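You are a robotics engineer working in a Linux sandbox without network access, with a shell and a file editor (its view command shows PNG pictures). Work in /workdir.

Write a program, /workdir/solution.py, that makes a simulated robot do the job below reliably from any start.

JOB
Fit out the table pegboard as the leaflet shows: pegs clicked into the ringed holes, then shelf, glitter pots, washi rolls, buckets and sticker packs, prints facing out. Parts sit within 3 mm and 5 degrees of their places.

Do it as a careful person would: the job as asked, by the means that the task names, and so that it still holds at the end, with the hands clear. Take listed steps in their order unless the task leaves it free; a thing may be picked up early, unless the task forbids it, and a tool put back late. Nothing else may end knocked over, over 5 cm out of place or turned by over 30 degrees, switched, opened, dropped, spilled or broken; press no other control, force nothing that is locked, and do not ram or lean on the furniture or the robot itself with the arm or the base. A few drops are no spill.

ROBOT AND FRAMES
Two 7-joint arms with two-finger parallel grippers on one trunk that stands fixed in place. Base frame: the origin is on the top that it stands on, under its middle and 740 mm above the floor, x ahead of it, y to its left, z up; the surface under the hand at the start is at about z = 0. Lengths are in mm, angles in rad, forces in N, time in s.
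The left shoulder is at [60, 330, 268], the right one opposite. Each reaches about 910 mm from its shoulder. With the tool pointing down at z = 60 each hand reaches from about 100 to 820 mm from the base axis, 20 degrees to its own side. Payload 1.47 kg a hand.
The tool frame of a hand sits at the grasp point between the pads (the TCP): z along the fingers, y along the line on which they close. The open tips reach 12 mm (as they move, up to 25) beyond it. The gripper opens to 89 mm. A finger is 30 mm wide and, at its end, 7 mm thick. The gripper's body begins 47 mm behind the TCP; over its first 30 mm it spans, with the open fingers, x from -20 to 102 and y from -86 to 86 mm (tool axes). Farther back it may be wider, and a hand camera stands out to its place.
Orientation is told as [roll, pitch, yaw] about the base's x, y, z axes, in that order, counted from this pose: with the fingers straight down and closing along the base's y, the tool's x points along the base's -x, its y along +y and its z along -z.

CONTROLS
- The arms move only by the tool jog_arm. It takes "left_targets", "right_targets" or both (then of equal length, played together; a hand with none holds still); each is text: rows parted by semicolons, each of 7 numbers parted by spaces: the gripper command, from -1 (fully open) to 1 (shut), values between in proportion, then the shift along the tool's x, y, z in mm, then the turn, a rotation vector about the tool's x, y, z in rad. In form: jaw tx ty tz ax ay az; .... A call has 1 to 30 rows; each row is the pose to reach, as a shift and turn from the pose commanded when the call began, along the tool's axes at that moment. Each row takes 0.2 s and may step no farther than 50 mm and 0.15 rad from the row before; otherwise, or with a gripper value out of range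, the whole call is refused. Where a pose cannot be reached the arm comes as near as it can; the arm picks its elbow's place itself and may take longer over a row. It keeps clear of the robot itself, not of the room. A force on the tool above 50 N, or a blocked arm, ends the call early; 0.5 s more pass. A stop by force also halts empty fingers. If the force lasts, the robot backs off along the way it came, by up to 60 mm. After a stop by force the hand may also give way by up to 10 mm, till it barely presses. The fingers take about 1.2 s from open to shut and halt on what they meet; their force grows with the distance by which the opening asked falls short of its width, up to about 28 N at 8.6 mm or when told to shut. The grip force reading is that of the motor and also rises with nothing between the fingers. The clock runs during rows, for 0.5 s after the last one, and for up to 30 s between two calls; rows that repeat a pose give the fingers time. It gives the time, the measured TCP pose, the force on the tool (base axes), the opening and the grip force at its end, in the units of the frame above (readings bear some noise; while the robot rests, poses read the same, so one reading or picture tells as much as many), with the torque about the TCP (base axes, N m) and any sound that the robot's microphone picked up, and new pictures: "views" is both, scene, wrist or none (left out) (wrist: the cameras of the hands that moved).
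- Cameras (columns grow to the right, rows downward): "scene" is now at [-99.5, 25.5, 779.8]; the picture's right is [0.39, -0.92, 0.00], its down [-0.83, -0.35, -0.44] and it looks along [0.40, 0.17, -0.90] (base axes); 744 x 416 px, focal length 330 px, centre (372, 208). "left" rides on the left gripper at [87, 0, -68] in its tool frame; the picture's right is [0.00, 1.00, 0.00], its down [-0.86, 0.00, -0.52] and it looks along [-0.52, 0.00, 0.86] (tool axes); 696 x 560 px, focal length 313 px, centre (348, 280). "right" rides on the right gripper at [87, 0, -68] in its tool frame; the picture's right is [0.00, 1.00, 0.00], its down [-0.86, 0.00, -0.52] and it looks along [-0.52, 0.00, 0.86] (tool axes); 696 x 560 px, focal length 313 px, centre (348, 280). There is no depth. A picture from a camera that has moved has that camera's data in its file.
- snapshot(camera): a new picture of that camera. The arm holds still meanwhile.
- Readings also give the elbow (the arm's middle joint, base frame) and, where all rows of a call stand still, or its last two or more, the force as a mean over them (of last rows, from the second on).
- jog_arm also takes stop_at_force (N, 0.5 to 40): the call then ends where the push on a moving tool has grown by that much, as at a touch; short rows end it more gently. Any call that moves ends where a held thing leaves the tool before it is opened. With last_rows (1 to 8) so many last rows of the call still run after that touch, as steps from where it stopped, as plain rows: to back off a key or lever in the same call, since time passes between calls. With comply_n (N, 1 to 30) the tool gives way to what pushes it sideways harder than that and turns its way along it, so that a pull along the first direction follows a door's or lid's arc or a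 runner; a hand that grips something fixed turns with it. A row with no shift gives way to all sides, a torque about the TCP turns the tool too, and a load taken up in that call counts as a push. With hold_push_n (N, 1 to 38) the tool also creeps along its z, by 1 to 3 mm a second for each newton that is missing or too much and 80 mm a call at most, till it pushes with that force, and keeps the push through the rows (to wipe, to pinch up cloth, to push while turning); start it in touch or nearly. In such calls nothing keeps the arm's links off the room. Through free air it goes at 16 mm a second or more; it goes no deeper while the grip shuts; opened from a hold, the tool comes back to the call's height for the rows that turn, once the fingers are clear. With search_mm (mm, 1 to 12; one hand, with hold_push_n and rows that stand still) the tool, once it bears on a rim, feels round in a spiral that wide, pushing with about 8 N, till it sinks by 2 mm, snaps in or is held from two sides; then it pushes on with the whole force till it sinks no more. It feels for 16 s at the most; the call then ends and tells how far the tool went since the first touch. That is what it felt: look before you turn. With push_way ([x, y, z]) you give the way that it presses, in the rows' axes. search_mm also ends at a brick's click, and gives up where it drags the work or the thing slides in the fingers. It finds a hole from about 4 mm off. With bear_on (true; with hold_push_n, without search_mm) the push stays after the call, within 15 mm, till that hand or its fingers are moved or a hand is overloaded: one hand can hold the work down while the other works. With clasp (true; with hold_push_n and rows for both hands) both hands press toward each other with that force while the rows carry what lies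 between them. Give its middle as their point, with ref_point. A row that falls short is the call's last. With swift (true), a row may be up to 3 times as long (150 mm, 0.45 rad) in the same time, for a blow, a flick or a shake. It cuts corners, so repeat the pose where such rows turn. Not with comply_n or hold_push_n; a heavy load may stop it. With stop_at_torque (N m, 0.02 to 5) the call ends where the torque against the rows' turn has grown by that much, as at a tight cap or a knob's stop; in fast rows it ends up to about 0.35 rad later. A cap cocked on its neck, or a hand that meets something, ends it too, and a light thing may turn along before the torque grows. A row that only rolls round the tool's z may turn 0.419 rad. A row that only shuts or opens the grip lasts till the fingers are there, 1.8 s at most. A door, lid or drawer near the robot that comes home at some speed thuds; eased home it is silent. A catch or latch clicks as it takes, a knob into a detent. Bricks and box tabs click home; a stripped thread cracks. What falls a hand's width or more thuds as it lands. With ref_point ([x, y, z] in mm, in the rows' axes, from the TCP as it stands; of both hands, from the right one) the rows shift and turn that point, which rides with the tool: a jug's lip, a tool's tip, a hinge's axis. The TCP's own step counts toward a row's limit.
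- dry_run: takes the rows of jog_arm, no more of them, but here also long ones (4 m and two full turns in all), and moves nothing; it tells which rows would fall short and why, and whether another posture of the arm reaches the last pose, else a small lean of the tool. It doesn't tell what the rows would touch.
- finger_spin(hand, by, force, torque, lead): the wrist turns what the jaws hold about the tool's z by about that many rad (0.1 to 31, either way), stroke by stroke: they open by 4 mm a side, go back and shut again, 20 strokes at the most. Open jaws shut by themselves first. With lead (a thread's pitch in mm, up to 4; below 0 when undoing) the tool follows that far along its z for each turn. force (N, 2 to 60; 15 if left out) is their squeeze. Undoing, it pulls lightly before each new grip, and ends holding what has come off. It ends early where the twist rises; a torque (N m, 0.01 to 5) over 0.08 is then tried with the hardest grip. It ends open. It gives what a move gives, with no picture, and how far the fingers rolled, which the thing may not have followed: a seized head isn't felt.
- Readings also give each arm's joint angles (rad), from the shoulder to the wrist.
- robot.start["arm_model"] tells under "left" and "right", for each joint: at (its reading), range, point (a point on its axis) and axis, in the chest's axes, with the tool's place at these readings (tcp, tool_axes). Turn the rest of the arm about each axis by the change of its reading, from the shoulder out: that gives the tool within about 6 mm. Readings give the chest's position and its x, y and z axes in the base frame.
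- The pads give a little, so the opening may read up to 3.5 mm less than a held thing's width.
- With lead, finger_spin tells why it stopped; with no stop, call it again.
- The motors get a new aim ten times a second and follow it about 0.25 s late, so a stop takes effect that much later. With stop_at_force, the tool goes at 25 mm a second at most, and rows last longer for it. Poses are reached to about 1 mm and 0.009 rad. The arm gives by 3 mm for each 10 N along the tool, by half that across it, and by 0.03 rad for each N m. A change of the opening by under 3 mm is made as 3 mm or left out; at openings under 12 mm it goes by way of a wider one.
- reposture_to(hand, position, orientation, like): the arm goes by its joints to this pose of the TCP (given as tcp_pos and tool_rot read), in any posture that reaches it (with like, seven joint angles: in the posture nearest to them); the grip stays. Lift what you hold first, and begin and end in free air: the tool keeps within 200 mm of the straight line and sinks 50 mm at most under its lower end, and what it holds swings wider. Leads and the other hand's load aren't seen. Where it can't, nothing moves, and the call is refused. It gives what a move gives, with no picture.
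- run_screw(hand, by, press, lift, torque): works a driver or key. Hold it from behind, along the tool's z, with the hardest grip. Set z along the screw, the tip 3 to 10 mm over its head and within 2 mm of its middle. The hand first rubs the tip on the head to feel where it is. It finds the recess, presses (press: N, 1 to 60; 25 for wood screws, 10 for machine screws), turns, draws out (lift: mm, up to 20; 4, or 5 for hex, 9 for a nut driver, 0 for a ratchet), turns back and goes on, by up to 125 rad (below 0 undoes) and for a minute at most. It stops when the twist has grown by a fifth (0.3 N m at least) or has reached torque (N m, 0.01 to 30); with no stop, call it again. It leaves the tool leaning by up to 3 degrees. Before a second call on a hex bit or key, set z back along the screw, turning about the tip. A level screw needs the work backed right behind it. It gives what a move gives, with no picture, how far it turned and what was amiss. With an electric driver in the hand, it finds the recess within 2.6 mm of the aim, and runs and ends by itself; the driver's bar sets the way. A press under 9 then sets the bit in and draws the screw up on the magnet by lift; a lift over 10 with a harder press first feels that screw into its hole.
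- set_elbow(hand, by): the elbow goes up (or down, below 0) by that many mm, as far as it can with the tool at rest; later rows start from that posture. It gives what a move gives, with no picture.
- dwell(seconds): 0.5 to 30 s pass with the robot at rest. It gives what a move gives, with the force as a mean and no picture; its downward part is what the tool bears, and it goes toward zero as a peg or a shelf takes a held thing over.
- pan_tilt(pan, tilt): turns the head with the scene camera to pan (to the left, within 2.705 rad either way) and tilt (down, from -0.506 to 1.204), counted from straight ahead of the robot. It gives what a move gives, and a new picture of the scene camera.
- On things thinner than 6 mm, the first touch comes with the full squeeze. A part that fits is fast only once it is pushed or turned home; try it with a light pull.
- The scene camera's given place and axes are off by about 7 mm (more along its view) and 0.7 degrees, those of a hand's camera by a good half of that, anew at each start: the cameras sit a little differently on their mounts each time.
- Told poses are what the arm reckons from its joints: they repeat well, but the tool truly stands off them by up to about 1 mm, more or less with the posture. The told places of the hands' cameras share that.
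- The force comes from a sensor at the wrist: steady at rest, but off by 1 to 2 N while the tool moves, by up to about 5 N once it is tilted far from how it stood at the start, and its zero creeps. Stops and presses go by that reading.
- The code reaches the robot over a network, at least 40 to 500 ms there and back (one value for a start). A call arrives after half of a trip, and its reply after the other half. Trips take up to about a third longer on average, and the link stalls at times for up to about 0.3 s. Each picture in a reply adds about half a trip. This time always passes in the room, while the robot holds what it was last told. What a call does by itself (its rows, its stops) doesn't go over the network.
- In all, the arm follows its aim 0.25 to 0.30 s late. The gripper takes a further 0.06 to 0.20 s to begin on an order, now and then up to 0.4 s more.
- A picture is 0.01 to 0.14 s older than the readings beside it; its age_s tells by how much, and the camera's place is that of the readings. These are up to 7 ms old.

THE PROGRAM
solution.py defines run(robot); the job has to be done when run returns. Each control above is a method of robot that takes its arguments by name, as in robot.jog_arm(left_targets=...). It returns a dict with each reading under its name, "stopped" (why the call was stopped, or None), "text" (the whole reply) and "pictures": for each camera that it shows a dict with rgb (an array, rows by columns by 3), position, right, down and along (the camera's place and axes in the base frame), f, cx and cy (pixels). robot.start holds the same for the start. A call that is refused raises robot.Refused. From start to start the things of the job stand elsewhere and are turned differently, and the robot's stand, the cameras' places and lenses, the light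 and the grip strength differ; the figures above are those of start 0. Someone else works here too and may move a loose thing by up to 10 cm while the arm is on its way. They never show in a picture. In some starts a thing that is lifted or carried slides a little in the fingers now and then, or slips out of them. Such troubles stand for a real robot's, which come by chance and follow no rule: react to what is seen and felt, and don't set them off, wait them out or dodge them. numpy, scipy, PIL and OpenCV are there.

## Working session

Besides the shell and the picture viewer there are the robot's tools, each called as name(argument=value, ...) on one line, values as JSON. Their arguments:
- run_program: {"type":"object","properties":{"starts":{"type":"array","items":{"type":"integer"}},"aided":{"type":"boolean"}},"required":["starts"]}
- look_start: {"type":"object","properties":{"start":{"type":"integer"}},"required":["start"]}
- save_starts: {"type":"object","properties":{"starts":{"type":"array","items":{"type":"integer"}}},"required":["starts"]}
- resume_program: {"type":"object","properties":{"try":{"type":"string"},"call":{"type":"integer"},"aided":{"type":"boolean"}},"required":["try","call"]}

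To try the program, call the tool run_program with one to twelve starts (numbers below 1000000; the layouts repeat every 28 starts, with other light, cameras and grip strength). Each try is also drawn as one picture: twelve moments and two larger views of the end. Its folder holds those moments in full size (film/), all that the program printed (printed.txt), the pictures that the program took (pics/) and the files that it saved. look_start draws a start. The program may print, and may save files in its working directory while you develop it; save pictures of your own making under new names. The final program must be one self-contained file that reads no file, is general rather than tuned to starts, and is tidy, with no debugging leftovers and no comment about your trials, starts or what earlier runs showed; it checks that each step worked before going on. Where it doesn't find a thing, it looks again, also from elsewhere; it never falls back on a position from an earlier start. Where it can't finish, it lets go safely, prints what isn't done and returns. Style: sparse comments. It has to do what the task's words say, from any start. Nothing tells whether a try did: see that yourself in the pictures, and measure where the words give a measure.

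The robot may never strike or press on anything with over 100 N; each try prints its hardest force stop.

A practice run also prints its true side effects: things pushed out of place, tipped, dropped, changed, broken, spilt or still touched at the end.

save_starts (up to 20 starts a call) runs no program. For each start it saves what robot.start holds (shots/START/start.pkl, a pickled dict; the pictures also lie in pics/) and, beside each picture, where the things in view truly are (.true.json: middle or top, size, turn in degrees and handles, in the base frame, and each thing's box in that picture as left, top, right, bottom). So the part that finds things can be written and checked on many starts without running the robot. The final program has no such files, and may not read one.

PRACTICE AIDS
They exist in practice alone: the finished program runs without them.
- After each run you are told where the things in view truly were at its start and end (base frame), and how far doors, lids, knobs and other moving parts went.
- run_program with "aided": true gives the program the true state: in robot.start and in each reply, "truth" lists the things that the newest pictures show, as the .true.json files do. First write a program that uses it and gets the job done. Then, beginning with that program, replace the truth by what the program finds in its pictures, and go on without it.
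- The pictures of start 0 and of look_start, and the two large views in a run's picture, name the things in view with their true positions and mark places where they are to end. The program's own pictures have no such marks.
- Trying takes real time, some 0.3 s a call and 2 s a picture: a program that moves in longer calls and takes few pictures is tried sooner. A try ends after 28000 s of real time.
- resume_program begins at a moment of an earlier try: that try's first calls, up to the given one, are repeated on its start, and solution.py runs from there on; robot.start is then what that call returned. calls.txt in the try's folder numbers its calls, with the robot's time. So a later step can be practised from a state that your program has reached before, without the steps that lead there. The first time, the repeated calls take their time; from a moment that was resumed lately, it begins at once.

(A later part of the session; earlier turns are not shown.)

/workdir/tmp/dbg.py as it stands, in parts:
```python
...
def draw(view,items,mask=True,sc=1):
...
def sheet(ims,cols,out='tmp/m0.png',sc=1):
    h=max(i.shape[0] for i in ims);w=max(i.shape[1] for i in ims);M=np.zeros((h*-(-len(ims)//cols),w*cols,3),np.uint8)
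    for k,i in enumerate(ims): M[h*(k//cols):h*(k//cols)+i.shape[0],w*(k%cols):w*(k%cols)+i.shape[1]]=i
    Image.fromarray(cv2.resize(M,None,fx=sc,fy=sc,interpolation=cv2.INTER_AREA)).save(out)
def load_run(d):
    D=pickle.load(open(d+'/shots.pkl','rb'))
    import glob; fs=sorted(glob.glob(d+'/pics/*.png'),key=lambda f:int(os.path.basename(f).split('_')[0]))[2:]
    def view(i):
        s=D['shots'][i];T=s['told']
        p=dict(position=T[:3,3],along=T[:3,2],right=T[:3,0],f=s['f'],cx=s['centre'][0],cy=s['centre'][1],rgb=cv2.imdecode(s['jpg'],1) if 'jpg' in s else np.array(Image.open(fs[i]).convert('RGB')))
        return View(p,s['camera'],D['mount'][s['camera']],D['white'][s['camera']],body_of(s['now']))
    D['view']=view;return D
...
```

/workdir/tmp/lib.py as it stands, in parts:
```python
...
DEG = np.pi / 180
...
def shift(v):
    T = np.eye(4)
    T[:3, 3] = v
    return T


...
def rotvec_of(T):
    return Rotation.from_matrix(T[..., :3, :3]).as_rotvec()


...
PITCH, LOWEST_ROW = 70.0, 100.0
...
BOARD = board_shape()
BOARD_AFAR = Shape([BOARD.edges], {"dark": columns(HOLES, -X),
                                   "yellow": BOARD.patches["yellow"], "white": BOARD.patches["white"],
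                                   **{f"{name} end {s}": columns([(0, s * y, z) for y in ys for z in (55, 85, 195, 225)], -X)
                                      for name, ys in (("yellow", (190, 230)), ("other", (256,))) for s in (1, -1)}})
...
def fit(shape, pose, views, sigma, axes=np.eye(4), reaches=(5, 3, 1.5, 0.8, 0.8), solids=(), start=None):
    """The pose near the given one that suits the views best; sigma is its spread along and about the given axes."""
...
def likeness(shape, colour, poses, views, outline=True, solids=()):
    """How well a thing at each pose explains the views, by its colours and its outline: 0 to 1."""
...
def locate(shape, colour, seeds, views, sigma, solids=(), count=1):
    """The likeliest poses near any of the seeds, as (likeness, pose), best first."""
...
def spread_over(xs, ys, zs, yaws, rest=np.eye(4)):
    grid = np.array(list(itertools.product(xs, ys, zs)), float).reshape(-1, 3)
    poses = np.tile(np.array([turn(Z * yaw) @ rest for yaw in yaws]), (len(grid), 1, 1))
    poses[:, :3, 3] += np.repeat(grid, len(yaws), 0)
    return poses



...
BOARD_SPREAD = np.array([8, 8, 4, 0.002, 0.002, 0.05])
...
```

run_program(starts=[196,198,200,201,203,204,205,206,207,208], aided=true)

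```text
start 196: the program ran to its end; ended at 120 s after 55 calls; force stops 1, the hardest at 70 N; side effects: none; picture: runs/029_start196/film.png
truly, at the start (base frame, mm): pot shelf middle [266.0, 529.0, 15.0], turned -96.0 degrees; gold glitter pot middle [402.0, 341.0, 28.0], turned -8.0 degrees; pink glitter pot middle [329.0, 371.0, 28.0], turned 72.0 degrees; blue glitter pot middle [390.0, 299.0, 28.0], turned -10.0 degrees; black dotted washi roll middle [64.0, -211.0, 8.0], turned 40.0 degrees; pink dotted washi roll middle [248.0, -98.0, 14.0], turned 157.0 degrees; teal dotted washi roll middle [140.0, -7.0, 8.0], turned 154.0 degrees; teal mini bucket middle [349.0, -174.0, 54.0], turned 39.0 degrees; red mini bucket middle [370.0, -44.0, 54.0], turned 90.0 degrees; star sticker pack middle [445.0, -195.0, 53.0], turned -90.0 degrees; dot sticker pack middle [445.0, -85.0, 53.0], turned -90.0 degrees; beech peg middle [377.0, 497.0, 49.0], turned 82.0 degrees; beech peg middle [371.0, 453.0, 49.0], turned 82.0 degrees; beech peg middle [365.0, 408.0, 49.0], turned 82.0 degrees; beech peg middle [421.0, 491.0, 49.0], turned 82.0 degrees; beech peg middle [415.0, 447.0, 49.0], turned 82.0 degrees
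truly, at the end (base frame, mm): pot shelf middle [266.0, 529.0, 15.0], turned -96.0 degrees; gold glitter pot middle [402.0, 341.0, 28.0], turned -8.0 degrees; pink glitter pot middle [329.0, 371.0, 28.0], turned 72.0 degrees; blue glitter pot middle [390.0, 299.0, 28.0], turned -10.0 degrees; black dotted washi roll middle [64.0, -211.0, 8.0], turned 40.0 degrees; pink dotted washi roll middle [248.0, -98.0, 14.0], turned 157.0 degrees; teal dotted washi roll middle [140.0, -7.0, 8.0], turned 154.0 degrees; teal mini bucket middle [349.0, -174.0, 54.0], turned 39.0 degrees; red mini bucket middle [370.0, -44.0, 54.0], turned 90.0 degrees; star sticker pack middle [445.0, -195.0, 53.0], turned -90.0 degrees; dot sticker pack middle [445.0, -85.0, 53.0], turned -90.0 degrees; beech peg middle [377.0, 497.0, 49.0], turned 82.0 degrees; beech peg middle [371.0, 453.0, 49.0], turned 82.0 degrees; beech peg middle [365.0, 408.0, 49.0], turned 82.0 degrees; beech peg middle [421.0, 491.0, 49.0], turned 82.0 degrees; beech peg middle [415.0, 447.0, 49.0], turned 82.0 degrees
Stopped: the left camera does not see the pegboard.
Not done: peg 1 (what it rests on is not in place).
Not done: peg 2 (what it rests on is not in place).
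Not done: peg 3 (what it rests on is not in place).
Not done: peg 4 (what it rests on is not in place).
Not done: peg 5 (what it rests on is not in place).
Not done: peg 6 (what it rests on is not in place).
Not done: peg 7 (what it rests on is not in place).
Not done: peg 8 (what it rests on is not in place).
Not done: peg 9 (what it rests on is not in place).
Not done: shelf (what it rests on is not in place).
Not done: gold pot (what it rests on is not in place).
Not done: pink pot (what it rests on is not in place).
Not done: blue pot (what it rests on is not in place).
Not done: black roll (what it rests on is not in place).
Not done: pink roll (what it rests on is not in place).
Not done: teal roll (what it rests on is not in place).
Not done: teal bucket (what it rests on is not in place).
Not done: red bucket (what it rests on is not in place).
Not done: star pack (what it rests on is not in place).
Not done: dot pack (what it rests on is not in place).

start 198: the program ran to its end; ended at 1951 s after 875 calls; force stops 0; side effects: none; picture: runs/029_start198/film.png
truly, at the start (base frame, mm): pot shelf middle [202.0, 104.0, 15.0], turned 20.0 degrees; gold glitter pot middle [450.0, 115.0, 28.0], turned 90.0 degrees; pink glitter pot middle [310.0, 237.0, 28.0], turned 2.0 degrees; blue glitter pot middle [390.0, 114.0, 28.0], turned 90.0 degrees; black dotted washi roll middle [280.0, -360.0, 14.0], turned -146.0 degrees; pink dotted washi roll middle [153.0, -228.0, 8.0], turned -68.0 degrees; teal mini bucket middle [366.0, -443.0, 54.0], turned 167.0 degrees; red mini bucket middle [345.0, -242.0, 54.0], turned 26.0 degrees; star sticker pack middle [445.0, -395.0, 53.0], turned -90.0 degrees; dot sticker pack middle [445.0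, -285.0, 53.0], turned -90.0 degrees; beech peg middle [354.0, 279.0, 49.0], turned 90.0 degrees; beech peg middle [355.0, 234.0, 49.0], turned 90.0 degrees; beech peg middle [355.0, 189.0, 49.0], turned 90.0 degrees; beech peg middle [399.0, 280.0, 49.0], turned 90.0 degrees; beech peg middle [400.0, 235.0, 49.0], turned 90.0 degrees; beech peg middle [400.0, 190.0, 49.0], turned 90.0 degrees
truly, at the end (base frame, mm): pot shelf middle [542.0, 71.0, 248.0], turned 90.0 degrees; gold glitter pot middle [542.0, 131.0, 273.0], turned 87.0 degrees; pink glitter pot middle [542.0, 71.0, 272.0], turned -41.0 degrees; blue glitter pot middle [542.0, 11.0, 272.0], turned 109.0 degrees; black dotted washi roll middle [543.0, 140.0, 91.0], turned 89.0 degrees; pink dotted washi roll middle [543.0, 71.0, 90.0], turned -92.0 degrees; teal dotted washi roll middle [542.0, 0.0, 90.0], turned 88.0 degrees; teal mini bucket middle [531.0, -140.0, 130.0], turned -91.0 degrees; red mini bucket middle [532.0, -280.0, 130.0], turned 91.0 degrees; star sticker pack middle [546.0, -140.0, 275.0], turned -90.0 degrees; dot sticker pack middle [544.0, -281.0, 274.0], turned -90.0 degrees; beech peg middle [551.0, 0.0, 100.0], turned -90.0 degrees; beech peg middle [551.0, 70.0, 100.0], turned -5.0 degrees; beech peg middle [551.0, 140.0, 100.0], turned -91.0 degrees; beech peg middle [551.0, 140.0, 239.0], turned -92.0 degrees; beech peg middle [551.0, -280.0, 169.0], turned -90.0 degrees

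start 200: the program ran to its end; ended at 2576 s after 1103 calls; force stops 0; side effects: none; picture: runs/029_start200/film.png
truly, at the start (base frame, mm): pot shelf middle [231.0, 47.0, 16.0], turned -123.0 degrees; gold glitter pot middle [451.0, 47.0, 28.0], turned 138.0 degrees; pink glitter pot middle [354.0, -34.0, 28.0], turned -58.0 degrees; blue glitter pot middle [400.0, 3.0, 28.0], turned 107.0 degrees; black dotted washi roll middle [286.0, -449.0, 14.0], turned -82.0 degrees; pink dotted washi roll middle [161.0, -401.0, 8.0], turned 42.0 degrees; teal dotted washi roll middle [174.0, -517.0, 8.0], turned 94.0 degrees; teal mini bucket middle [382.0, -466.0, 54.0], turned 40.0 degrees; red mini bucket middle [384.0, -365.0, 54.0], turned 70.0 degrees; star sticker pack middle [445.0, -495.0, 53.0], turned -90.0 degrees; dot sticker pack middle [445.0, -385.0, 53.0], turned -90.0 degrees; beech peg middle [318.0, 150.0, 49.0], turned 107.0 degrees; beech peg middle [331.0, 107.0, 49.0], turned 107.0 degrees; beech peg middle [345.0, 64.0, 49.0], turned 107.0 degrees; beech peg middle [361.0, 163.0, 49.0], turned 107.0 degrees; beech peg middle [374.0, 120.0, 49.0], turned 107.0 degrees
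truly, at the end (base frame, mm): pot shelf middle [544.0, -30.0, 248.0], turned -90.0 degrees; gold glitter pot middle [543.0, 31.0, 273.0], turned -169.0 degrees; pink glitter pot middle [544.0, -29.0, 273.0], turned -42.0 degrees; blue glitter pot middle [542.0, -88.0, 272.0], turned 124.0 degrees; black dotted washi roll middle [543.0, 39.0, 91.0], turned -90.0 degrees; pink dotted washi roll middle [543.0, -31.0, 90.0], turned 91.0 degrees; teal dotted washi roll middle [543.0, -101.0, 91.0], turned 89.0 degrees; teal mini bucket middle [532.0, -240.0, 130.0], turned -91.0 degrees; red mini bucket middle [531.0, -381.0, 131.0], turned 91.0 degrees; star sticker pack middle [546.0, -240.0, 274.0], turned -90.0 degrees; dot sticker pack middle [441.0, -385.0, 54.0], turned -90.0 degrees; beech peg middle [551.0, -100.0, 100.0], turned -89.0 degrees; beech peg middle [551.0, -30.0, 100.0], turned -88.0 degrees; beech peg middle [551.0, 40.0, 100.0], turned 90.0 degrees; beech peg middle [551.0, -380.0, 169.0], turned -89.0 degrees; beech peg middle [551.0, -240.0, 169.0], turned -89.0 degrees
   !! the right arm did not get through (stopped in row 8 (right hand): the held thing left the tool; the commanded pose is now the measured one) [25.93  0.06] call 259
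   !! the left arm did not get through (stopped in row 13 (left hand): the held thing left the tool; the commanded pose is now the measured one) [214.35   0.51] call 325
   !! the right arm did not get through (stopped in row 18 (right hand): the held thing left the tool; the commanded pose is now the measured one) [71.05  0.18] call 844
Not done: peg 9 (the hands can't get at it).
Not done: dot pack (what it rests on is not in place).

start 201: the program ran to its end; ended at 1920 s after 793 calls; force stops 0; side effects: none; picture: runs/029_start201/film.png
truly, at the start (base frame, mm): pot shelf middle [240.0, 512.0, 16.0], turned 114.0 degrees; gold glitter pot middle [445.0, 385.0, 28.0], turned 134.0 degrees; pink glitter pot middle [326.0, 349.0, 28.0], turned 93.0 degrees; blue glitter pot middle [385.0, 353.0, 28.0], turned 93.0 degrees; black dotted washi roll middle [257.0, -218.0, 14.0], turned 90.0 degrees; pink dotted washi roll middle [109.0, -201.0, 8.0], turned -113.0 degrees; teal dotted washi roll middle [259.0, -70.0, 14.0], turned 84.0 degrees; teal mini bucket middle [312.0, -143.0, 54.0], turned -166.0 degrees; red mini bucket middle [395.0, -49.0, 54.0], turned 92.0 degrees; star sticker pack middle [445.0, -195.0, 53.0], turned -90.0 degrees; dot sticker pack middle [445.0, -85.0, 53.0], turned -90.0 degrees; beech peg middle [341.0, 516.0, 49.0], turned 93.0 degrees; beech peg middle [344.0, 471.0, 49.0], turned 93.0 degrees; beech peg middle [346.0, 426.0, 49.0], turned 93.0 degrees; beech peg middle [386.0, 518.0, 49.0], turned 93.0 degrees; beech peg middle [389.0, 473.0, 49.0], turned 93.0 degrees
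truly, at the end (base frame, mm): pot shelf middle [543.0, 271.0, 248.0], turned -90.0 degrees; gold glitter pot middle [543.0, 330.0, 273.0], turned -137.0 degrees; pink glitter pot middle [543.0, 270.0, 273.0], turned -84.0 degrees; blue glitter pot middle [543.0, 210.0, 273.0], turned -22.0 degrees; black dotted washi roll middle [542.0, 341.0, 90.0], turned 90.0 degrees; pink dotted washi roll middle [541.0, 270.0, 91.0], turned 89.0 degrees; teal dotted washi roll middle [544.0, 199.0, 91.0], turned 88.0 degrees; teal mini bucket middle [532.0, 59.0, 131.0], turned -92.0 degrees; red mini bucket middle [531.0, -81.0, 131.0], turned 90.0 degrees; star sticker pack middle [546.0, 60.0, 274.0], turned -89.0 degrees; dot sticker pack middle [545.0, -80.0, 274.0], turned -90.0 degrees; beech peg middle [551.0, 200.0, 100.0], turned -91.0 degrees; beech peg middle [551.0, 270.0, 100.0], turned -90.0 degrees; beech peg middle [551.0, 340.0, 100.0], turned 92.0 degrees; beech peg middle [551.0, -80.0, 169.0], turned 90.0 degrees; beech peg middle [551.0, 60.0, 170.0], turned 91.0 degrees

start 203: the program ran to its end; ended at 1900 s after 827 calls; force stops 0; side effects: none; picture: runs/029_start203/film.png
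truly, at the start (base frame, mm): pot shelf middle [197.0, 257.0, 15.0], turned 76.0 degrees; gold glitter pot middle [395.0, 58.0, 28.0], turned 94.0 degrees; pink glitter pot middle [281.0, 24.0, 28.0], turned -26.0 degrees; blue glitter pot middle [248.0, 85.0, 28.0], turned 14.0 degrees; black dotted washi roll middle [212.0, -397.0, 14.0], turned 157.0 degrees; pink dotted washi roll middle [187.0, -290.0, 14.0], turned 146.0 degrees; teal mini bucket middle [326.0, -407.0, 54.0], turned 123.0 degrees; red mini bucket middle [288.0, -308.0, 54.0], turned 71.0 degrees; star sticker pack middle [395.0, -445.0, 53.0], turned -90.0 degrees; dot sticker pack middle [395.0, -335.0, 53.0], turned -90.0 degrees; beech peg middle [290.0, 216.0, 49.0], turned 94.0 degrees; beech peg middle [293.0, 171.0, 49.0], turned 94.0 degrees; beech peg middle [296.0, 126.0, 49.0], turned 94.0 degrees; beech peg middle [335.0, 219.0, 49.0], turned 94.0 degrees; beech peg middle [338.0, 174.0, 49.0], turned 94.0 degrees; beech peg middle [341.0, 129.0, 49.0], turned 94.0 degrees
truly, at the end (base frame, mm): pot shelf middle [492.0, 20.0, 248.0], turned -91.0 degrees; gold glitter pot middle [493.0, 79.0, 273.0], turned 122.0 degrees; pink glitter pot middle [491.0, 21.0, 273.0], turned 78.0 degrees; blue glitter pot middle [490.0, -41.0, 273.0], turned -164.0 degrees; black dotted washi roll middle [493.0, 89.0, 90.0], turned -86.0 degrees; pink dotted washi roll middle [492.0, 21.0, 90.0], turned 86.0 degrees; teal dotted washi roll middle [492.0, -50.0, 91.0], turned 89.0 degrees; teal mini bucket middle [482.0, -191.0, 130.0], turned 91.0 degrees; red mini bucket middle [481.0, -330.0, 131.0], turned 91.0 degrees; star sticker pack middle [494.0, -190.0, 275.0], turned -89.0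 degrees; dot sticker pack middle [495.0, -329.0, 275.0], turned -89.0 degrees; beech peg middle [501.0, -50.0, 100.0], turned 90.0 degrees; beech peg middle [501.0, 20.0, 100.0], turned 91.0 degrees; beech peg middle [501.0, 90.0, 99.0], turned 88.0 degrees; beech peg middle [501.0, 90.0, 239.0], turned -92.0 degrees; beech peg middle [501.0, -330.0, 169.0], turned -89.0 degrees

start 204: the program ran to its end; ended at 1689 s after 788 calls; force stops 0; side effects: none; picture: runs/029_start204/film.png
truly, at the start (base frame, mm): pot shelf middle [236.0, 535.0, 16.0], turned -81.0 degrees; gold glitter pot middle [449.0, 399.0, 28.0], turned 72.0 degrees; pink glitter pot middle [393.0, 381.0, 28.0], turned 52.0 degrees; blue glitter pot middle [304.0, 456.0, 28.0], turned 94.0 degrees; black dotted washi roll middle [243.0, -2.0, 14.0], turned -139.0 degrees; pink dotted washi roll middle [129.0, -116.0, 8.0], turned 39.0 degrees; teal dotted washi roll middle [80.0, 97.0, 8.0], turned -172.0 degrees; teal mini bucket middle [367.0, -92.0, 54.0], turned 134.0 degrees; red mini bucket middle [347.0, 58.0, 54.0], turned -41.0 degrees; star sticker pack middle [445.0, -95.0, 53.0], turned -90.0 degrees; dot sticker pack middle [445.0, 15.0, 53.0], turned -90.0 degrees; beech peg middle [348.0, 573.0, 49.0], turned 94.0 degrees; beech peg middle [351.0, 528.0, 49.0], turned 94.0 degrees; beech peg middle [354.0, 484.0, 49.0], turned 94.0 degrees; beech peg middle [393.0, 576.0, 49.0], turned 94.0 degrees; beech peg middle [396.0, 531.0, 49.0], turned 94.0 degrees
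truly, at the end (base frame, mm): pot shelf middle [541.0, 370.0, 248.0], turned -90.0 degrees; gold glitter pot middle [540.0, 430.0, 272.0], turned 111.0 degrees; pink glitter pot middle [540.0, 370.0, 272.0], turned 143.0 degrees; blue glitter pot middle [540.0, 310.0, 272.0], turned -143.0 degrees; black dotted washi roll middle [543.0, 441.0, 91.0], turned -88.0 degrees; pink dotted washi roll middle [543.0, 371.0, 90.0], turned 93.0 degrees; teal dotted washi roll middle [542.0, 300.0, 91.0], turned 87.0 degrees; teal mini bucket middle [531.0, 160.0, 130.0], turned 90.0 degrees; red mini bucket middle [532.0, 20.0, 130.0], turned 91.0 degrees; star sticker pack middle [545.0, 161.0, 275.0], turned -89.0 degrees; dot sticker pack middle [545.0, 21.0, 274.0], turned -89.0 degrees; beech peg middle [551.0, 300.0, 100.0], turned -90.0 degrees; beech peg middle [551.0, 370.0, 100.0], turned 91.0 degrees; beech peg middle [551.0, 440.0, 100.0], turned -90.0 degrees; beech peg middle [550.0, 440.0, 239.0], turned 89.0 degrees; beech peg middle [551.0, 20.0, 169.0], turned -90.0 degrees
   !! the right arm did not get through (stopped in row 20 (right hand): the held thing left the tool; the commanded pose is now the measured one) [224.61   1.82] call 616

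start 205: the program ran to its end; ended at 1687 s after 770 calls; force stops 0; side effects: none; picture: runs/029_start205/film.png
truly, at the start (base frame, mm): pot shelf middle [160.0, 617.0, 15.0], turned -36.0 degrees; gold glitter pot middle [301.0, 605.0, 28.0], turned 83.0 degrees; pink glitter pot middle [367.0, 535.0, 28.0], turned 122.0 degrees; blue glitter pot middle [445.0, 529.0, 28.0], turned 46.0 degrees; black dotted washi roll middle [289.0, 95.0, 14.0], turned 133.0 degrees; pink dotted washi roll middle [111.0, 133.0, 8.0], turned 44.0 degrees; teal dotted washi roll middle [101.0, 16.0, 8.0], turned -142.0 degrees; teal mini bucket middle [377.0, 49.0, 54.0], turned 101.0 degrees; red mini bucket middle [378.0, 138.0, 54.0], turned -33.0 degrees; star sticker pack middle [445.0, 5.0, 53.0], turned -90.0 degrees; dot sticker pack middle [445.0, 115.0, 53.0], turned -90.0 degrees; beech peg middle [320.0, 708.0, 49.0], turned 101.0 degrees; beech peg middle [329.0, 664.0, 49.0], turned 101.0 degrees; beech peg middle [338.0, 620.0, 49.0], turned 101.0 degrees; beech peg middle [364.0, 717.0, 49.0], turned 101.0 degrees; beech peg middle [373.0, 673.0, 49.0], turned 101.0 degrees
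truly, at the end (base frame, mm): pot shelf middle [541.0, 470.0, 248.0], turned -90.0 degrees; gold glitter pot middle [541.0, 531.0, 272.0], turned -142.0 degrees; pink glitter pot middle [540.0, 470.0, 272.0], turned -146.0 degrees; blue glitter pot middle [539.0, 410.0, 272.0], turned 76.0 degrees; black dotted washi roll middle [542.0, 540.0, 90.0], turned -89.0 degrees; pink dotted washi roll middle [543.0, 469.0, 91.0], turned -86.0 degrees; teal dotted washi roll middle [543.0, 400.0, 90.0], turned -92.0 degrees; teal mini bucket middle [530.0, 259.0, 131.0], turned 90.0 degrees; red mini bucket middle [531.0, 121.0, 130.0], turned -90.0 degrees; star sticker pack middle [545.0, 259.0, 274.0], turned -90.0 degrees; dot sticker pack middle [545.0, 120.0, 275.0], turned -90.0 degrees; beech peg middle [551.0, 400.0, 100.0], turned -90.0 degrees; beech peg middle [551.0, 470.0, 100.0], turned 91.0 degrees; beech peg middle [551.0, 540.0, 100.0], turned 89.0 degrees; beech peg middle [551.0, 540.0, 239.0], turned -94.0 degrees; beech peg middle [550.0, 120.0, 169.0], turned -89.0 degrees

start 206: the program ran to its end; ended at 1668 s after 757 calls; force stops 0; side effects: none; picture: runs/029_start206/film.png
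truly, at the start (base frame, mm): pot shelf middle [232.0, 624.0, 15.0], turned -64.0 degrees; gold glitter pot middle [458.0, 436.0, 28.0], turned 87.0 degrees; pink glitter pot middle [306.0, 486.0, 28.0], turned -115.0 degrees; blue glitter pot middle [398.0, 439.0, 28.0], turned 87.0 degrees; black dotted washi roll middle [136.0, -160.0, 8.0], turned -45.0 degrees; pink dotted washi roll middle [237.0, 42.0, 14.0], turned -152.0 degrees; teal dotted washi roll middle [124.0, 59.0, 8.0], turned 129.0 degrees; teal mini bucket middle [386.0, -106.0, 54.0], turned -152.0 degrees; red mini bucket middle [350.0, 31.0, 54.0], turned -23.0 degrees; star sticker pack middle [445.0, -95.0, 53.0], turned -90.0 degrees; dot sticker pack middle [445.0, 15.0, 53.0], turned -90.0 degrees; beech peg middle [372.0, 606.0, 49.0], turned 86.0 degrees; beech peg middle [370.0, 561.0, 49.0], turned 86.0 degrees; beech peg middle [367.0, 516.0, 49.0], turned 86.0 degrees; beech peg middle [417.0, 604.0, 49.0], turned 86.0 degrees; beech peg middle [414.0, 559.0, 49.0], turned 86.0 degrees
truly, at the end (base frame, mm): pot shelf middle [543.0, 370.0, 248.0], turned -90.0 degrees; gold glitter pot middle [543.0, 431.0, 273.0], turned 146.0 degrees; pink glitter pot middle [542.0, 370.0, 273.0], turned 34.0 degrees; blue glitter pot middle [542.0, 310.0, 273.0], turned 165.0 degrees; black dotted washi roll middle [542.0, 440.0, 90.0], turned -90.0 degrees; pink dotted washi roll middle [542.0, 370.0, 90.0], turned -89.0 degrees; teal dotted washi roll middle [541.0, 299.0, 90.0], turned 90.0 degrees; teal mini bucket middle [531.0, 160.0, 130.0], turned -89.0 degrees; red mini bucket middle [531.0, 21.0, 130.0], turned -90.0 degrees; star sticker pack middle [547.0, 161.0, 274.0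], turned -89.0 degrees; dot sticker pack middle [546.0, 20.0, 274.0], turned -90.0 degrees; beech peg middle [551.0, 300.0, 100.0], turned -89.0 degrees; beech peg middle [551.0, 370.0, 100.0], turned 92.0 degrees; beech peg middle [551.0, 440.0, 100.0], turned 104.0 degrees; beech peg middle [550.0, 440.0, 239.0], turned 90.0 degrees; beech peg middle [551.0, 20.0, 169.0], turned -90.0 degrees

start 207: the program ran to its end; ended at 1906 s after 745 calls; force stops 0; side effects: none; picture: runs/029_start207/film.png
truly, at the start (base frame, mm): pot shelf middle [194.0, 515.0, 15.0], turned 27.0 degrees; gold glitter pot middle [441.0, 459.0, 28.0], turned -153.0 degrees; pink glitter pot middle [355.0, 407.0, 28.0], turned 70.0 degrees; blue glitter pot middle [402.0, 421.0, 28.0], turned 103.0 degrees; black dotted washi roll middle [257.0, -118.0, 14.0], turned 90.0 degrees; pink dotted washi roll middle [99.0, -57.0, 8.0], turned -179.0 degrees; teal dotted washi roll middle [127.0, 67.0, 8.0], turned -135.0 degrees; teal mini bucket middle [325.0, -92.0, 54.0], turned -177.0 degrees; red mini bucket middle [360.0, -19.0, 54.0], turned -95.0 degrees; star sticker pack middle [445.0, -95.0, 53.0], turned -90.0 degrees; dot sticker pack middle [445.0, 15.0, 53.0], turned -90.0 degrees; beech peg middle [331.0, 574.0, 49.0], turned 103.0 degrees; beech peg middle [341.0, 530.0, 49.0], turned 103.0 degrees; beech peg middle [352.0, 486.0, 49.0], turned 103.0 degrees; beech peg middle [375.0, 584.0, 49.0], turned 103.0 degrees; beech peg middle [385.0, 540.0, 49.0], turned 103.0 degrees
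truly, at the end (base frame, mm): pot shelf middle [541.0, 369.0, 248.0], turned 89.0 degrees; gold glitter pot middle [542.0, 429.0, 273.0], turned -74.0 degrees; pink glitter pot middle [540.0, 370.0, 273.0], turned -126.0 degrees; blue glitter pot middle [539.0, 310.0, 272.0], turned -172.0 degrees; black dotted washi roll middle [542.0, 440.0, 91.0], turned -90.0 degrees; pink dotted washi roll middle [542.0, 369.0, 91.0], turned -89.0 degrees; teal dotted washi roll middle [544.0, 300.0, 90.0], turned 87.0 degrees; teal mini bucket middle [531.0, 159.0, 131.0], turned 89.0 degrees; red mini bucket middle [531.0, 20.0, 130.0], turned -89.0 degrees; star sticker pack middle [545.0, 160.0, 275.0], turned -90.0 degrees; dot sticker pack middle [545.0, 20.0, 275.0], turned -90.0 degrees; beech peg middle [551.0, 300.0, 100.0], turned -89.0 degrees; beech peg middle [551.0, 370.0, 100.0], turned 89.0 degrees; beech peg middle [551.0, 440.0, 100.0], turned -90.0 degrees; beech peg middle [551.0, 19.0, 169.0], turned 92.0 degrees; beech peg middle [551.0, 160.0, 170.0], turned -89.0 degrees

start 208: the program ran to its end; ended at 1648 s after 750 calls; force stops 0; side effects: none; picture: runs/029_start208/film.png
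truly, at the start (base frame, mm): pot shelf middle [216.0, 356.0, 16.0], turned 82.0 degrees; gold glitter pot middle [413.0, 342.0, 28.0], turned -97.0 degrees; pink glitter pot middle [299.0, 469.0, 28.0], turned 159.0 degrees; blue glitter pot middle [497.0, 260.0, 22.0], turned 25.0 degrees; black dotted washi roll middle [80.0, -157.0, 8.0], turned -118.0 degrees; pink dotted washi roll middle [260.0, -106.0, 14.0], turned 121.0 degrees; teal dotted washi roll middle [110.0, -49.0, 8.0], turned -118.0 degrees; teal mini bucket middle [347.0, -158.0, 54.0], turned 150.0 degrees; red mini bucket middle [357.0, -59.0, 54.0], turned 151.0 degrees; star sticker pack middle [445.0, -195.0, 53.0], turned -90.0 degrees; dot sticker pack middle [445.0, -85.0, 53.0], turned -90.0 degrees; beech peg middle [350.0, 497.0, 49.0], turned 79.0 degrees; beech peg middle [341.0, 452.0, 49.0], turned 79.0 degrees; beech peg middle [332.0, 408.0, 49.0], turned 79.0 degrees; beech peg middle [394.0, 488.0, 49.0], turned 79.0 degrees; beech peg middle [385.0, 444.0, 49.0], turned 79.0 degrees
truly, at the end (base frame, mm): pot shelf middle [541.0, 270.0, 248.0], turned 89.0 degrees; gold glitter pot middle [541.0, 330.0, 273.0], turned 156.0 degrees; pink glitter pot middle [540.0, 270.0, 273.0], turned -1.0 degrees; blue glitter pot middle [539.0, 210.0, 272.0], turned 33.0 degrees; black dotted washi roll middle [542.0, 341.0, 91.0], turned -91.0 degrees; pink dotted washi roll middle [542.0, 269.0, 91.0], turned -92.0 degrees; teal dotted washi roll middle [543.0, 200.0, 91.0], turned 90.0 degrees; teal mini bucket middle [531.0, 60.0, 130.0], turned 91.0 degrees; red mini bucket middle [532.0, -81.0, 131.0], turned -92.0 degrees; star sticker pack middle [546.0, 60.0, 274.0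], turned -90.0 degrees; dot sticker pack middle [545.0, -81.0, 274.0], turned -90.0 degrees; beech peg middle [551.0, 201.0, 100.0], turned -90.0 degrees; beech peg middle [551.0, 270.0, 100.0], turned -90.0 degrees; beech peg middle [551.0, 340.0, 100.0], turned 90.0 degrees; beech peg middle [551.0, -80.0, 170.0], turned 91.0 degrees; beech peg middle [550.0, 60.0, 169.0], turned 91.0 degrees
```

```bash
cd /workdir; grep '>>>' runs/029_start196/log.txt | cut -c1-200; tail -22 runs/029_start196/log.txt | grep -v '>>>' | cut -c1-330
```

```text
>>>   !trouble the left arm met something glide
>>>   !trouble the left camera does not see the pegboard study_board
>>> END 120.2 cpu 8 rss 264 board [627.6  53.3 100.1] ['peg 1', 'peg 2', 'peg 3', 'peg 4', 'peg 5', 'peg 6', 'peg 7', 'peg 8', 'peg 9', 'shelf', 'gold pot', 'pink pot', 'blue pot', 'black roll', 'pink
#37 jog_arm {'left_targets': 30} t=89.0 [] l:[515.5, 71.4, 284.4] F[-0.7, 0.2, -0.2] w88.8 q[0.227, 0.34, 0.829, 1.871, -1.281, 1.684, -2.478]
#38 jog_arm {'left_targets': 5} t=90.7 [] l:[508.4, 36.7, 270.2] F[-0.5, 0.5, 0.0] w88.8 q[0.279, 0.386, 0.841, 1.876, -1.347, 1.672, -2.63]
#39 dwell {'seconds': 0.5} t=91.8 [] 
#40 snapshot {'camera': 'left'} t=None ['taken'] 
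#41 jog_arm {'left_targets': 20} t=97.2 [] l:[537.3, 143.4, 351.9] F[-0.6, 0.3, -0.2] w88.8 q[-0.175, -0.295, 0.562, 2.14, -0.087, 0.756, -2.684]
#42 dwell {'seconds': 0.5} t=98.3 [] 
#43 snapshot {'camera': 'left'} t=None ['taken'] 
#44 jog_arm {'left_targets': 11} t=101.8 [] l:[527.1, 247.7, 390.4] F[-0.6, 0.6, -0.2] w88.8 q[0.028, -0.45, -0.037, 2.306, 0.806, 0.778, -2.855]
#45 reposture_to {'hand': 'left', 'position': [526.8805581652929, 247.7417546407873, 391.069246819705], 'orientation': [-0.8492656674937544, -0.06441450621229983, 0.7633980295633762], 'like': [0.669584616583052, -0.5594688547360663, -0.5516496545788627, 2.34894474240097, 0.3615036470895586, 0.6063455159392257, -2.549742948559202
#46 jog_arm {'left_targets': 8} t=105.3 ['stops so far: 1, the hardest at 70 N', 'stopped in row 7 (left hand): the force on the tool passed its limit at 70 N (the readings are from after the stop); the commanded pose is now the measured one'] l:[540.6, 264.2, 331.7] F[-2.5, 0.8, 2.6] w88.8 q[0.981, -0.593, -0.976, 2.41, 0.785, 
#47 jog_arm {'left_targets': 5} t=106.9 ['stops so far: 1, the hardest at 70 N'] l:[536.1, 261.2, 362.2] F[-0.6, 0.1, -0.3] w88.8 q[0.792, -0.548, -0.74, 2.365, 0.536, 0.599, -2.583]
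#48 jog_arm {'left_targets': 13} t=110.2 ['stops so far: 1, the hardest at 70 N'] l:[563.9, 378.7, 458.4] F[-0.5, 0.3, -0.5] w88.8 q[0.644, -0.475, -0.37, 2.347, 1.358, -0.424, -2.297]
#49 reposture_to {'hand': 'left', 'position': [563.4235435514856, 378.91908135461784, 458.03187116853263], 'orientation': [-1.2195097462698383, 0.6442700781683679, 1.8633177540160801], 'like': [0.9959169798558787, -0.5620266409385787, -0.6085037677797303, 2.3212244379207134, 1.3655901670929431, -0.6013674153550628, -2.4109128102
#50 jog_arm {'left_targets': 11} t=114.2 ['stops so far: 1, the hardest at 70 N'] l:[497.9, 184.2, 310.6] F[-0.5, 0.3, -0.2] w88.8 q[1.264, -0.393, -0.585, 2.3, 2.087, -0.522, -2.606]
#51 dwell {'seconds': 0.5} t=115.3 ['stops so far: 1, the hardest at 70 N'] 
#52 snapshot {'camera': 'left'} t=None ['taken'] 
#53 jog_arm {'left_targets': 12} t=119.1 ['stops so far: 1, the hardest at 70 N'] l:[482.9, 142.9, 300.8] F[-1.0, 0.3, -0.1] w88.8 q[1.037, -0.143, -0.14, 2.335, 1.829, -0.73, -1.29]
#54 dwell {'seconds': 0.5} t=120.2 ['stops so far: 1, the hardest at 70 N'] 
#55 snapshot {'camera': 'left'} t=None ['taken'] 
```

View /workdir/runs/029_start196/film.png

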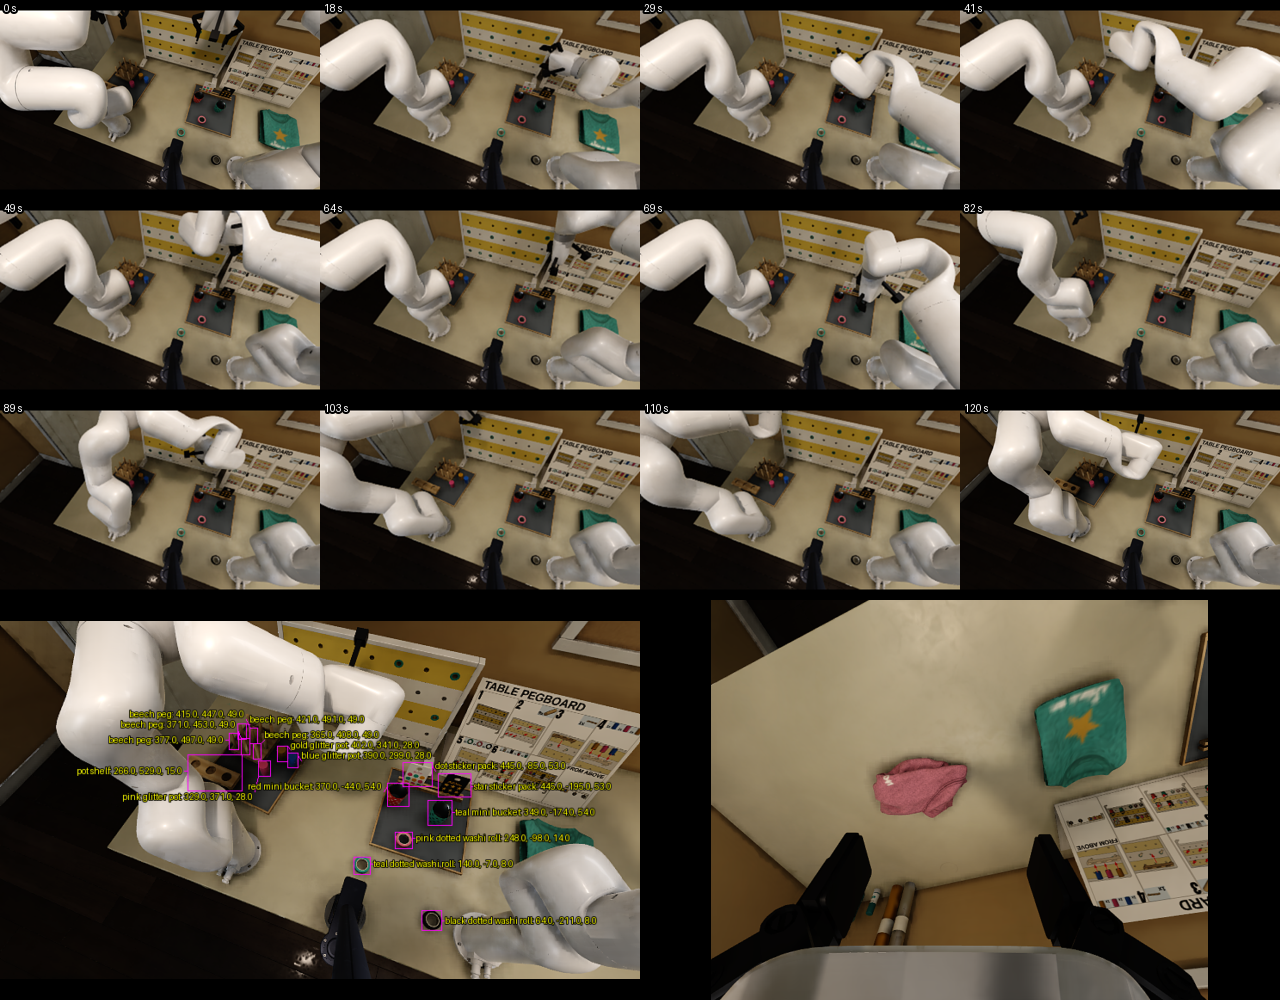

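```bash
cd /workdir && export OMP_NUM_THREADS=1 && cat tmp/dbg.py | head -40; cat > tmp/c1.py <<'EOF'
from a7 import *
import glob,json
from PIL import Image
d='runs/029_start196'
print(sorted(glob.glob(d+'/pics/*.png')))
D=load_run(d)
for i,s in enumerate(D['shots']): print(i,s['camera'],s['call'],s['told'][:3,3].round())
print({k:(v[:3,3].round(1),(rotvec_of(v)/DEG).round(2)) for k,v in D['mount'].items()})
EOF
python tmp/c1.py
```

```text
import os,sys,json,pickle,time; sys.path.insert(0,'.'); sys.path.insert(0,'tmp')
from lib import *
from PIL import Image
np.set_printoptions(suppress=True,precision=2,linewidth=170)
def body_of(now):
    class R: start=now
    r=Rig(R); return np.vstack([r.body(h) for h in HANDS])
def draw(view,items,mask=True,sc=1):
    im=cv2.resize(view.rgb.copy(),None,fx=sc,fy=sc,interpolation=cv2.INTER_CUBIC)
    if mask:
        m=cv2.resize((view.body_depth<9000).astype(np.uint8),None,fx=CELL*sc,fy=CELL*sc,interpolation=cv2.INTER_NEAREST)
        cv2.drawContours(im,cv2.findContours(m,cv2.RETR_LIST,cv2.CHAIN_APPROX_NONE)[0],-1,(0,160,255),1)
    for shape,T,*c in items:
        _,_,uv,n,seen=(v[0] for v in view.trace(shape,(inv(view.pose)@T)[None]))
        for p in uv[seen]: cv2.circle(im,tuple(((p*sc-.5)*16).astype(int).tolist()),14,c[0] if c else (255,0,255),-1,cv2.LINE_AA,4)
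    return im
def sheet(ims,cols,out='tmp/m0.png',sc=1):
    h=max(i.shape[0] for i in ims);w=max(i.shape[1] for i in ims);M=np.zeros((h*-(-len(ims)//cols),w*cols,3),np.uint8)
    for k,i in enumerate(ims): M[h*(k//cols):h*(k//cols)+i.shape[0],w*(k%cols):w*(k%cols)+i.shape[1]]=i
    Image.fromarray(cv2.resize(M,None,fx=sc,fy=sc,interpolation=cv2.INTER_AREA)).save(out)
def load_run(d):
    D=pickle.load(open(d+'/shots.pkl','rb'))
    import glob; fs=sorted(glob.glob(d+'/pics/*.png'),key=lambda f:int(os.path.basename(f).split('_')[0]))[2:]
    def view(i):
        s=D['shots'][i];T=s['told']
        p=dict(position=T[:3,3],along=T[:3,2],right=T[:3,0],f=s['f'],cx=s['centre'][0],cy=s['centre'][1],rgb=cv2.imdecode(s['jpg'],1) if 'jpg' in s else np.array(Image.open(fs[i]).convert('RGB')))
        return View(p,s['camera'],D['mount'][s['camera']],D['white'][s['camera']],body_of(s['now']))
    D['view']=view;return D
def kind_of(t):
    n=t['name']
    k=PEG if 'peg' in n else POT if 'glitter' in n else ROLL if 'roll' in n else BUCKET if 'bucket' in n else PACK if 'pack' in n else SHELF
    c={'beech':'wood','pot':'wood','star':'black','dot':'white'}.get(n.split()[0],n.split()[0])
    T=shift(np.array(t['centre'],float)-(0,0,.5 if k in(PEG,ROLL) else 0))@turn(Z*t['yaw']*DEG)
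    if k is PACK: T=T@turn(-X*t['tilt']*DEG)
    return k,c,T
['runs/029_start196/pics/000_left.png', 'runs/029_start196/pics/000_right.png', 'runs/029_start196/pics/000_scene.png', 'runs/029_start196/pics/008_right.png', 'runs/029_start196/pics/013_right.png', 'runs/029_start196/pics/026_right.png', 'runs/029_start196/pics/035_right.png', 'runs/029_start196/pics/039_right.png', 'runs/029_start196/pics/043_right.png', 'runs/029_start196/pics/052_left.png', 'runs/029_start196/pics/056_left.png', 'runs/029_start196/pics/067_left.png', 'runs/029_start196/pics/071_left.png']
0 scene 0 [-97.  23. 782.]
1 right 6 [370. -99. 308.]
2 right 10 [366.  36. 367.]
3 right 21 [416.  48. 412.]
4 right 28 [329.  36. 310.]
5 right 31 [ 439. -221.  355.]
6 right 34 [ 228. -197.  356.]
7 left 40 [409.  64. 309.]
8 left 43 [428. 143. 365.]
9 left 52 [480. 142. 411.]
10 left 55 [479. 143. 411.]
{'scene': (array([0., 0., 0.]), array([0., 0., 0.])), 'left': (array([0., 0., 0.]), array([0., 0., 0.])), 'right': (array([ 80.6, -28.8,  32.8]), array([-0.15,  0.63, -0.45]))}
```

```bash
cd /workdir && export OMP_NUM_THREADS=1 && cat > tmp/c1.py <<'EOF'
from a7 import *
D=load_run('runs/029_start196'); D['mount']['right']=np.eye(4); D['white']={k:None for k in D['white']}
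v=D['view'](0)
seeds = spread_over(np.arange(440, 700, 8), np.arange(-400, 600, 8), [LOWEST_ROW], np.array([-8, 0, 8]) * DEG)
r=locate(BOARD_AFAR, "yellow", seeds, [v], BOARD_SPREAD,count=4)
for l,p in r: print(round(l,2),p[:3,3].round(1),(rotvec_of(p)/DEG).round(1))
b=r[0][1].copy(); b[2,3]=100
ims=[draw(v,[(BOARD,b)])]
for i in (1,2,3,4):
    v=D['view'](i)
    seeds = b @ spread_over(np.arange(-28, 29, 4), np.arange(-168, 169, 4), (-5, 0, 5), [0])
    r=locate(BOARD, None, seeds, [v], (4, 4, 4, 0.01, 0.01, 0.02),count=3)
    print(i,[(round(l,2),p[:3,3].round(1)) for l,p in r], 'true',likeness(BOARD,None,fit(BOARD,shift((575,130,100)),[v],(3,3,3,.01,.01,.01))[None],[v]))
    ims.append(draw(v,[(BOARD,r[0][1])]))
sheet(ims,3,sc=0.7)
EOF
python tmp/c1.py
```

```text
0.21 [ 528.6 -367.1   99.8] [-0.  -0.   0.7]
0.21 [ 439.1 -332.5   93.4] [ 0.  -0.1  6.8]
0.21 [ 451.8 -362.   104. ] [  0.    0.1 -10.2]
0.2 [ 538.5 -366.6   98.7] [-0.1 -0.   1.2]
1 [(np.float64(0.2), array([ 551.9, -336. ,   95.2])), (np.float64(0.19), array([ 542.1, -334. ,  105.5])), (np.float64(0.17), array([ 550.5, -335.1,  105.4]))] true [0.14]
2 [(np.float64(0.21), array([ 536.1, -499.2,  104.7])), (np.float64(0.21), array([ 537.7, -506.3,   99. ])), (np.float64(0.2), array([ 542.1, -512. ,   94.5]))] true [0.24]
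3 [(np.float64(0.27), array([ 502.8, -388.8,   93.8])), (np.float64(0.27), array([ 500.6, -384.2,  100.2])), (np.float64(0.26), array([ 501.2, -377.9,  109.9]))] true [0.15]
4 [(np.float64(0.2), array([ 506.5, -245.9,   98.4])), (np.float64(0.2), array([ 497.2, -457.1,   98.4])), (np.float64(0.19), array([ 501.3, -436.1,   95.4]))] true [0.29]
```

View /workdir/tmp/m0.png

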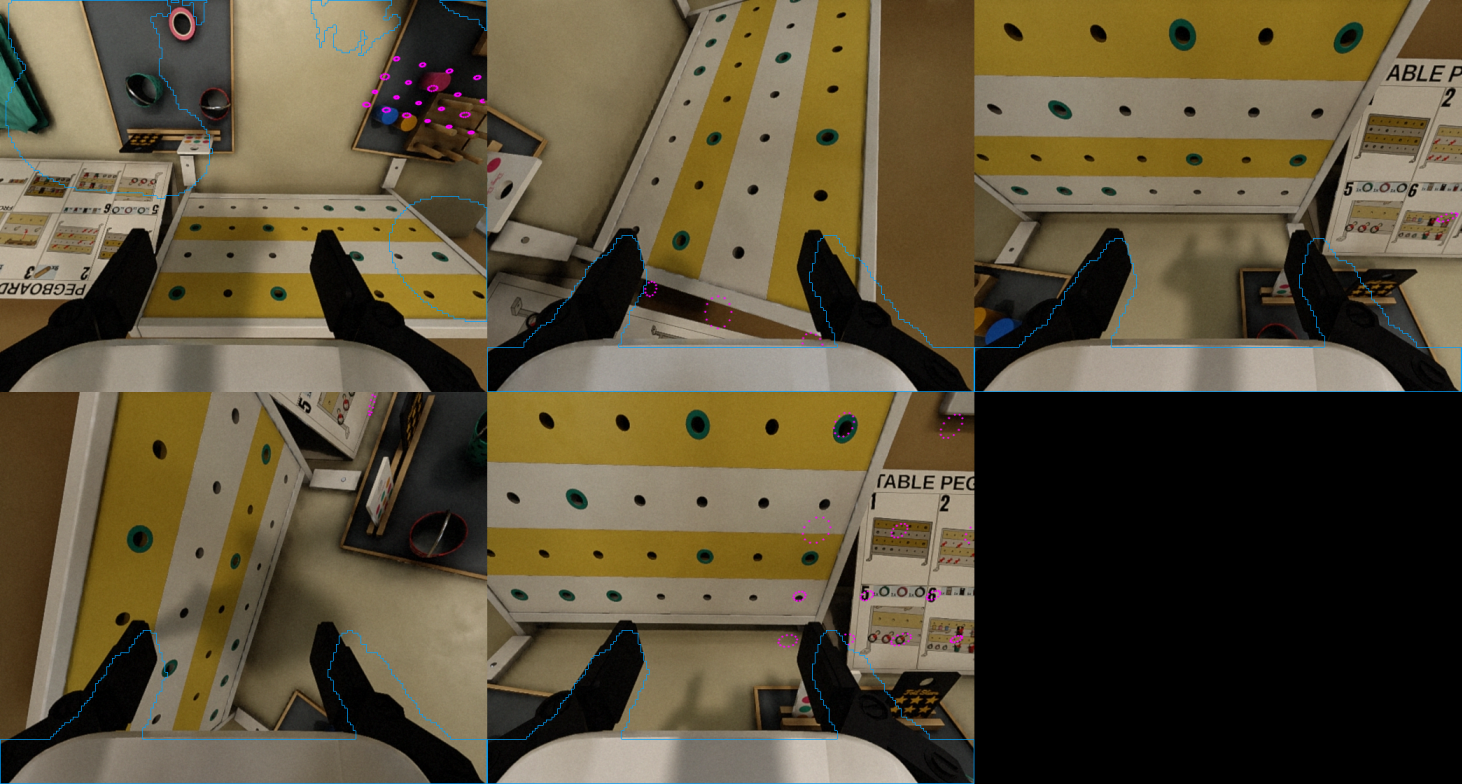

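```bash
cd /workdir && export OMP_NUM_THREADS=1 && sed -i "s/key=lambda f:int(os.path.basename(f).split('_')\[0\]))\[2:\]/key=lambda f:(int(os.path.basename(f).split('_')[0]),f))[2:]/" tmp/dbg.py && python tmp/c1.py
```

```text
0.64 [565.4 126.4  93.7] [-0.1 -0.   0.4]
0.62 [562.6 126.1  96.3] [ 0.1 -0.   0.6]
0.53 [554.9 121.9 100.4] [-0.  -0.  -0.3]
0.51 [551.3 122.  104.3] [-0.  -0.1 -0.5]
1 [(np.float64(0.86), array([579.6, 135.7,  89.4])), (np.float64(0.73), array([580.2, 276.1,  89.9])), (np.float64(0.68), array([579.5,  -4.2,  89. ]))] true [0.14]
2 [(np.float64(0.89), array([585.7, 138.2,  96. ])), (np.float64(0.86), array([584.5, 137.2,  96.8])), (np.float64(0.72), array([585.7, 278.3,  97.8]))] true [0.24]
3 [(np.float64(0.81), array([590. , 130. ,  96.5])), (np.float64(0.7), array([591.3, 270.2,  97. ])), (np.float64(0.67), array([588.4,  -9.8,  95.7]))] true [0.15]
4 [(np.float64(0.92), array([586.2, 138.5,  98.8])), (np.float64(0.76), array([585.6, 278.5, 100.7])), (np.float64(0.63), array([586.2,  -1.5,  96.9]))] true [0.29]
```

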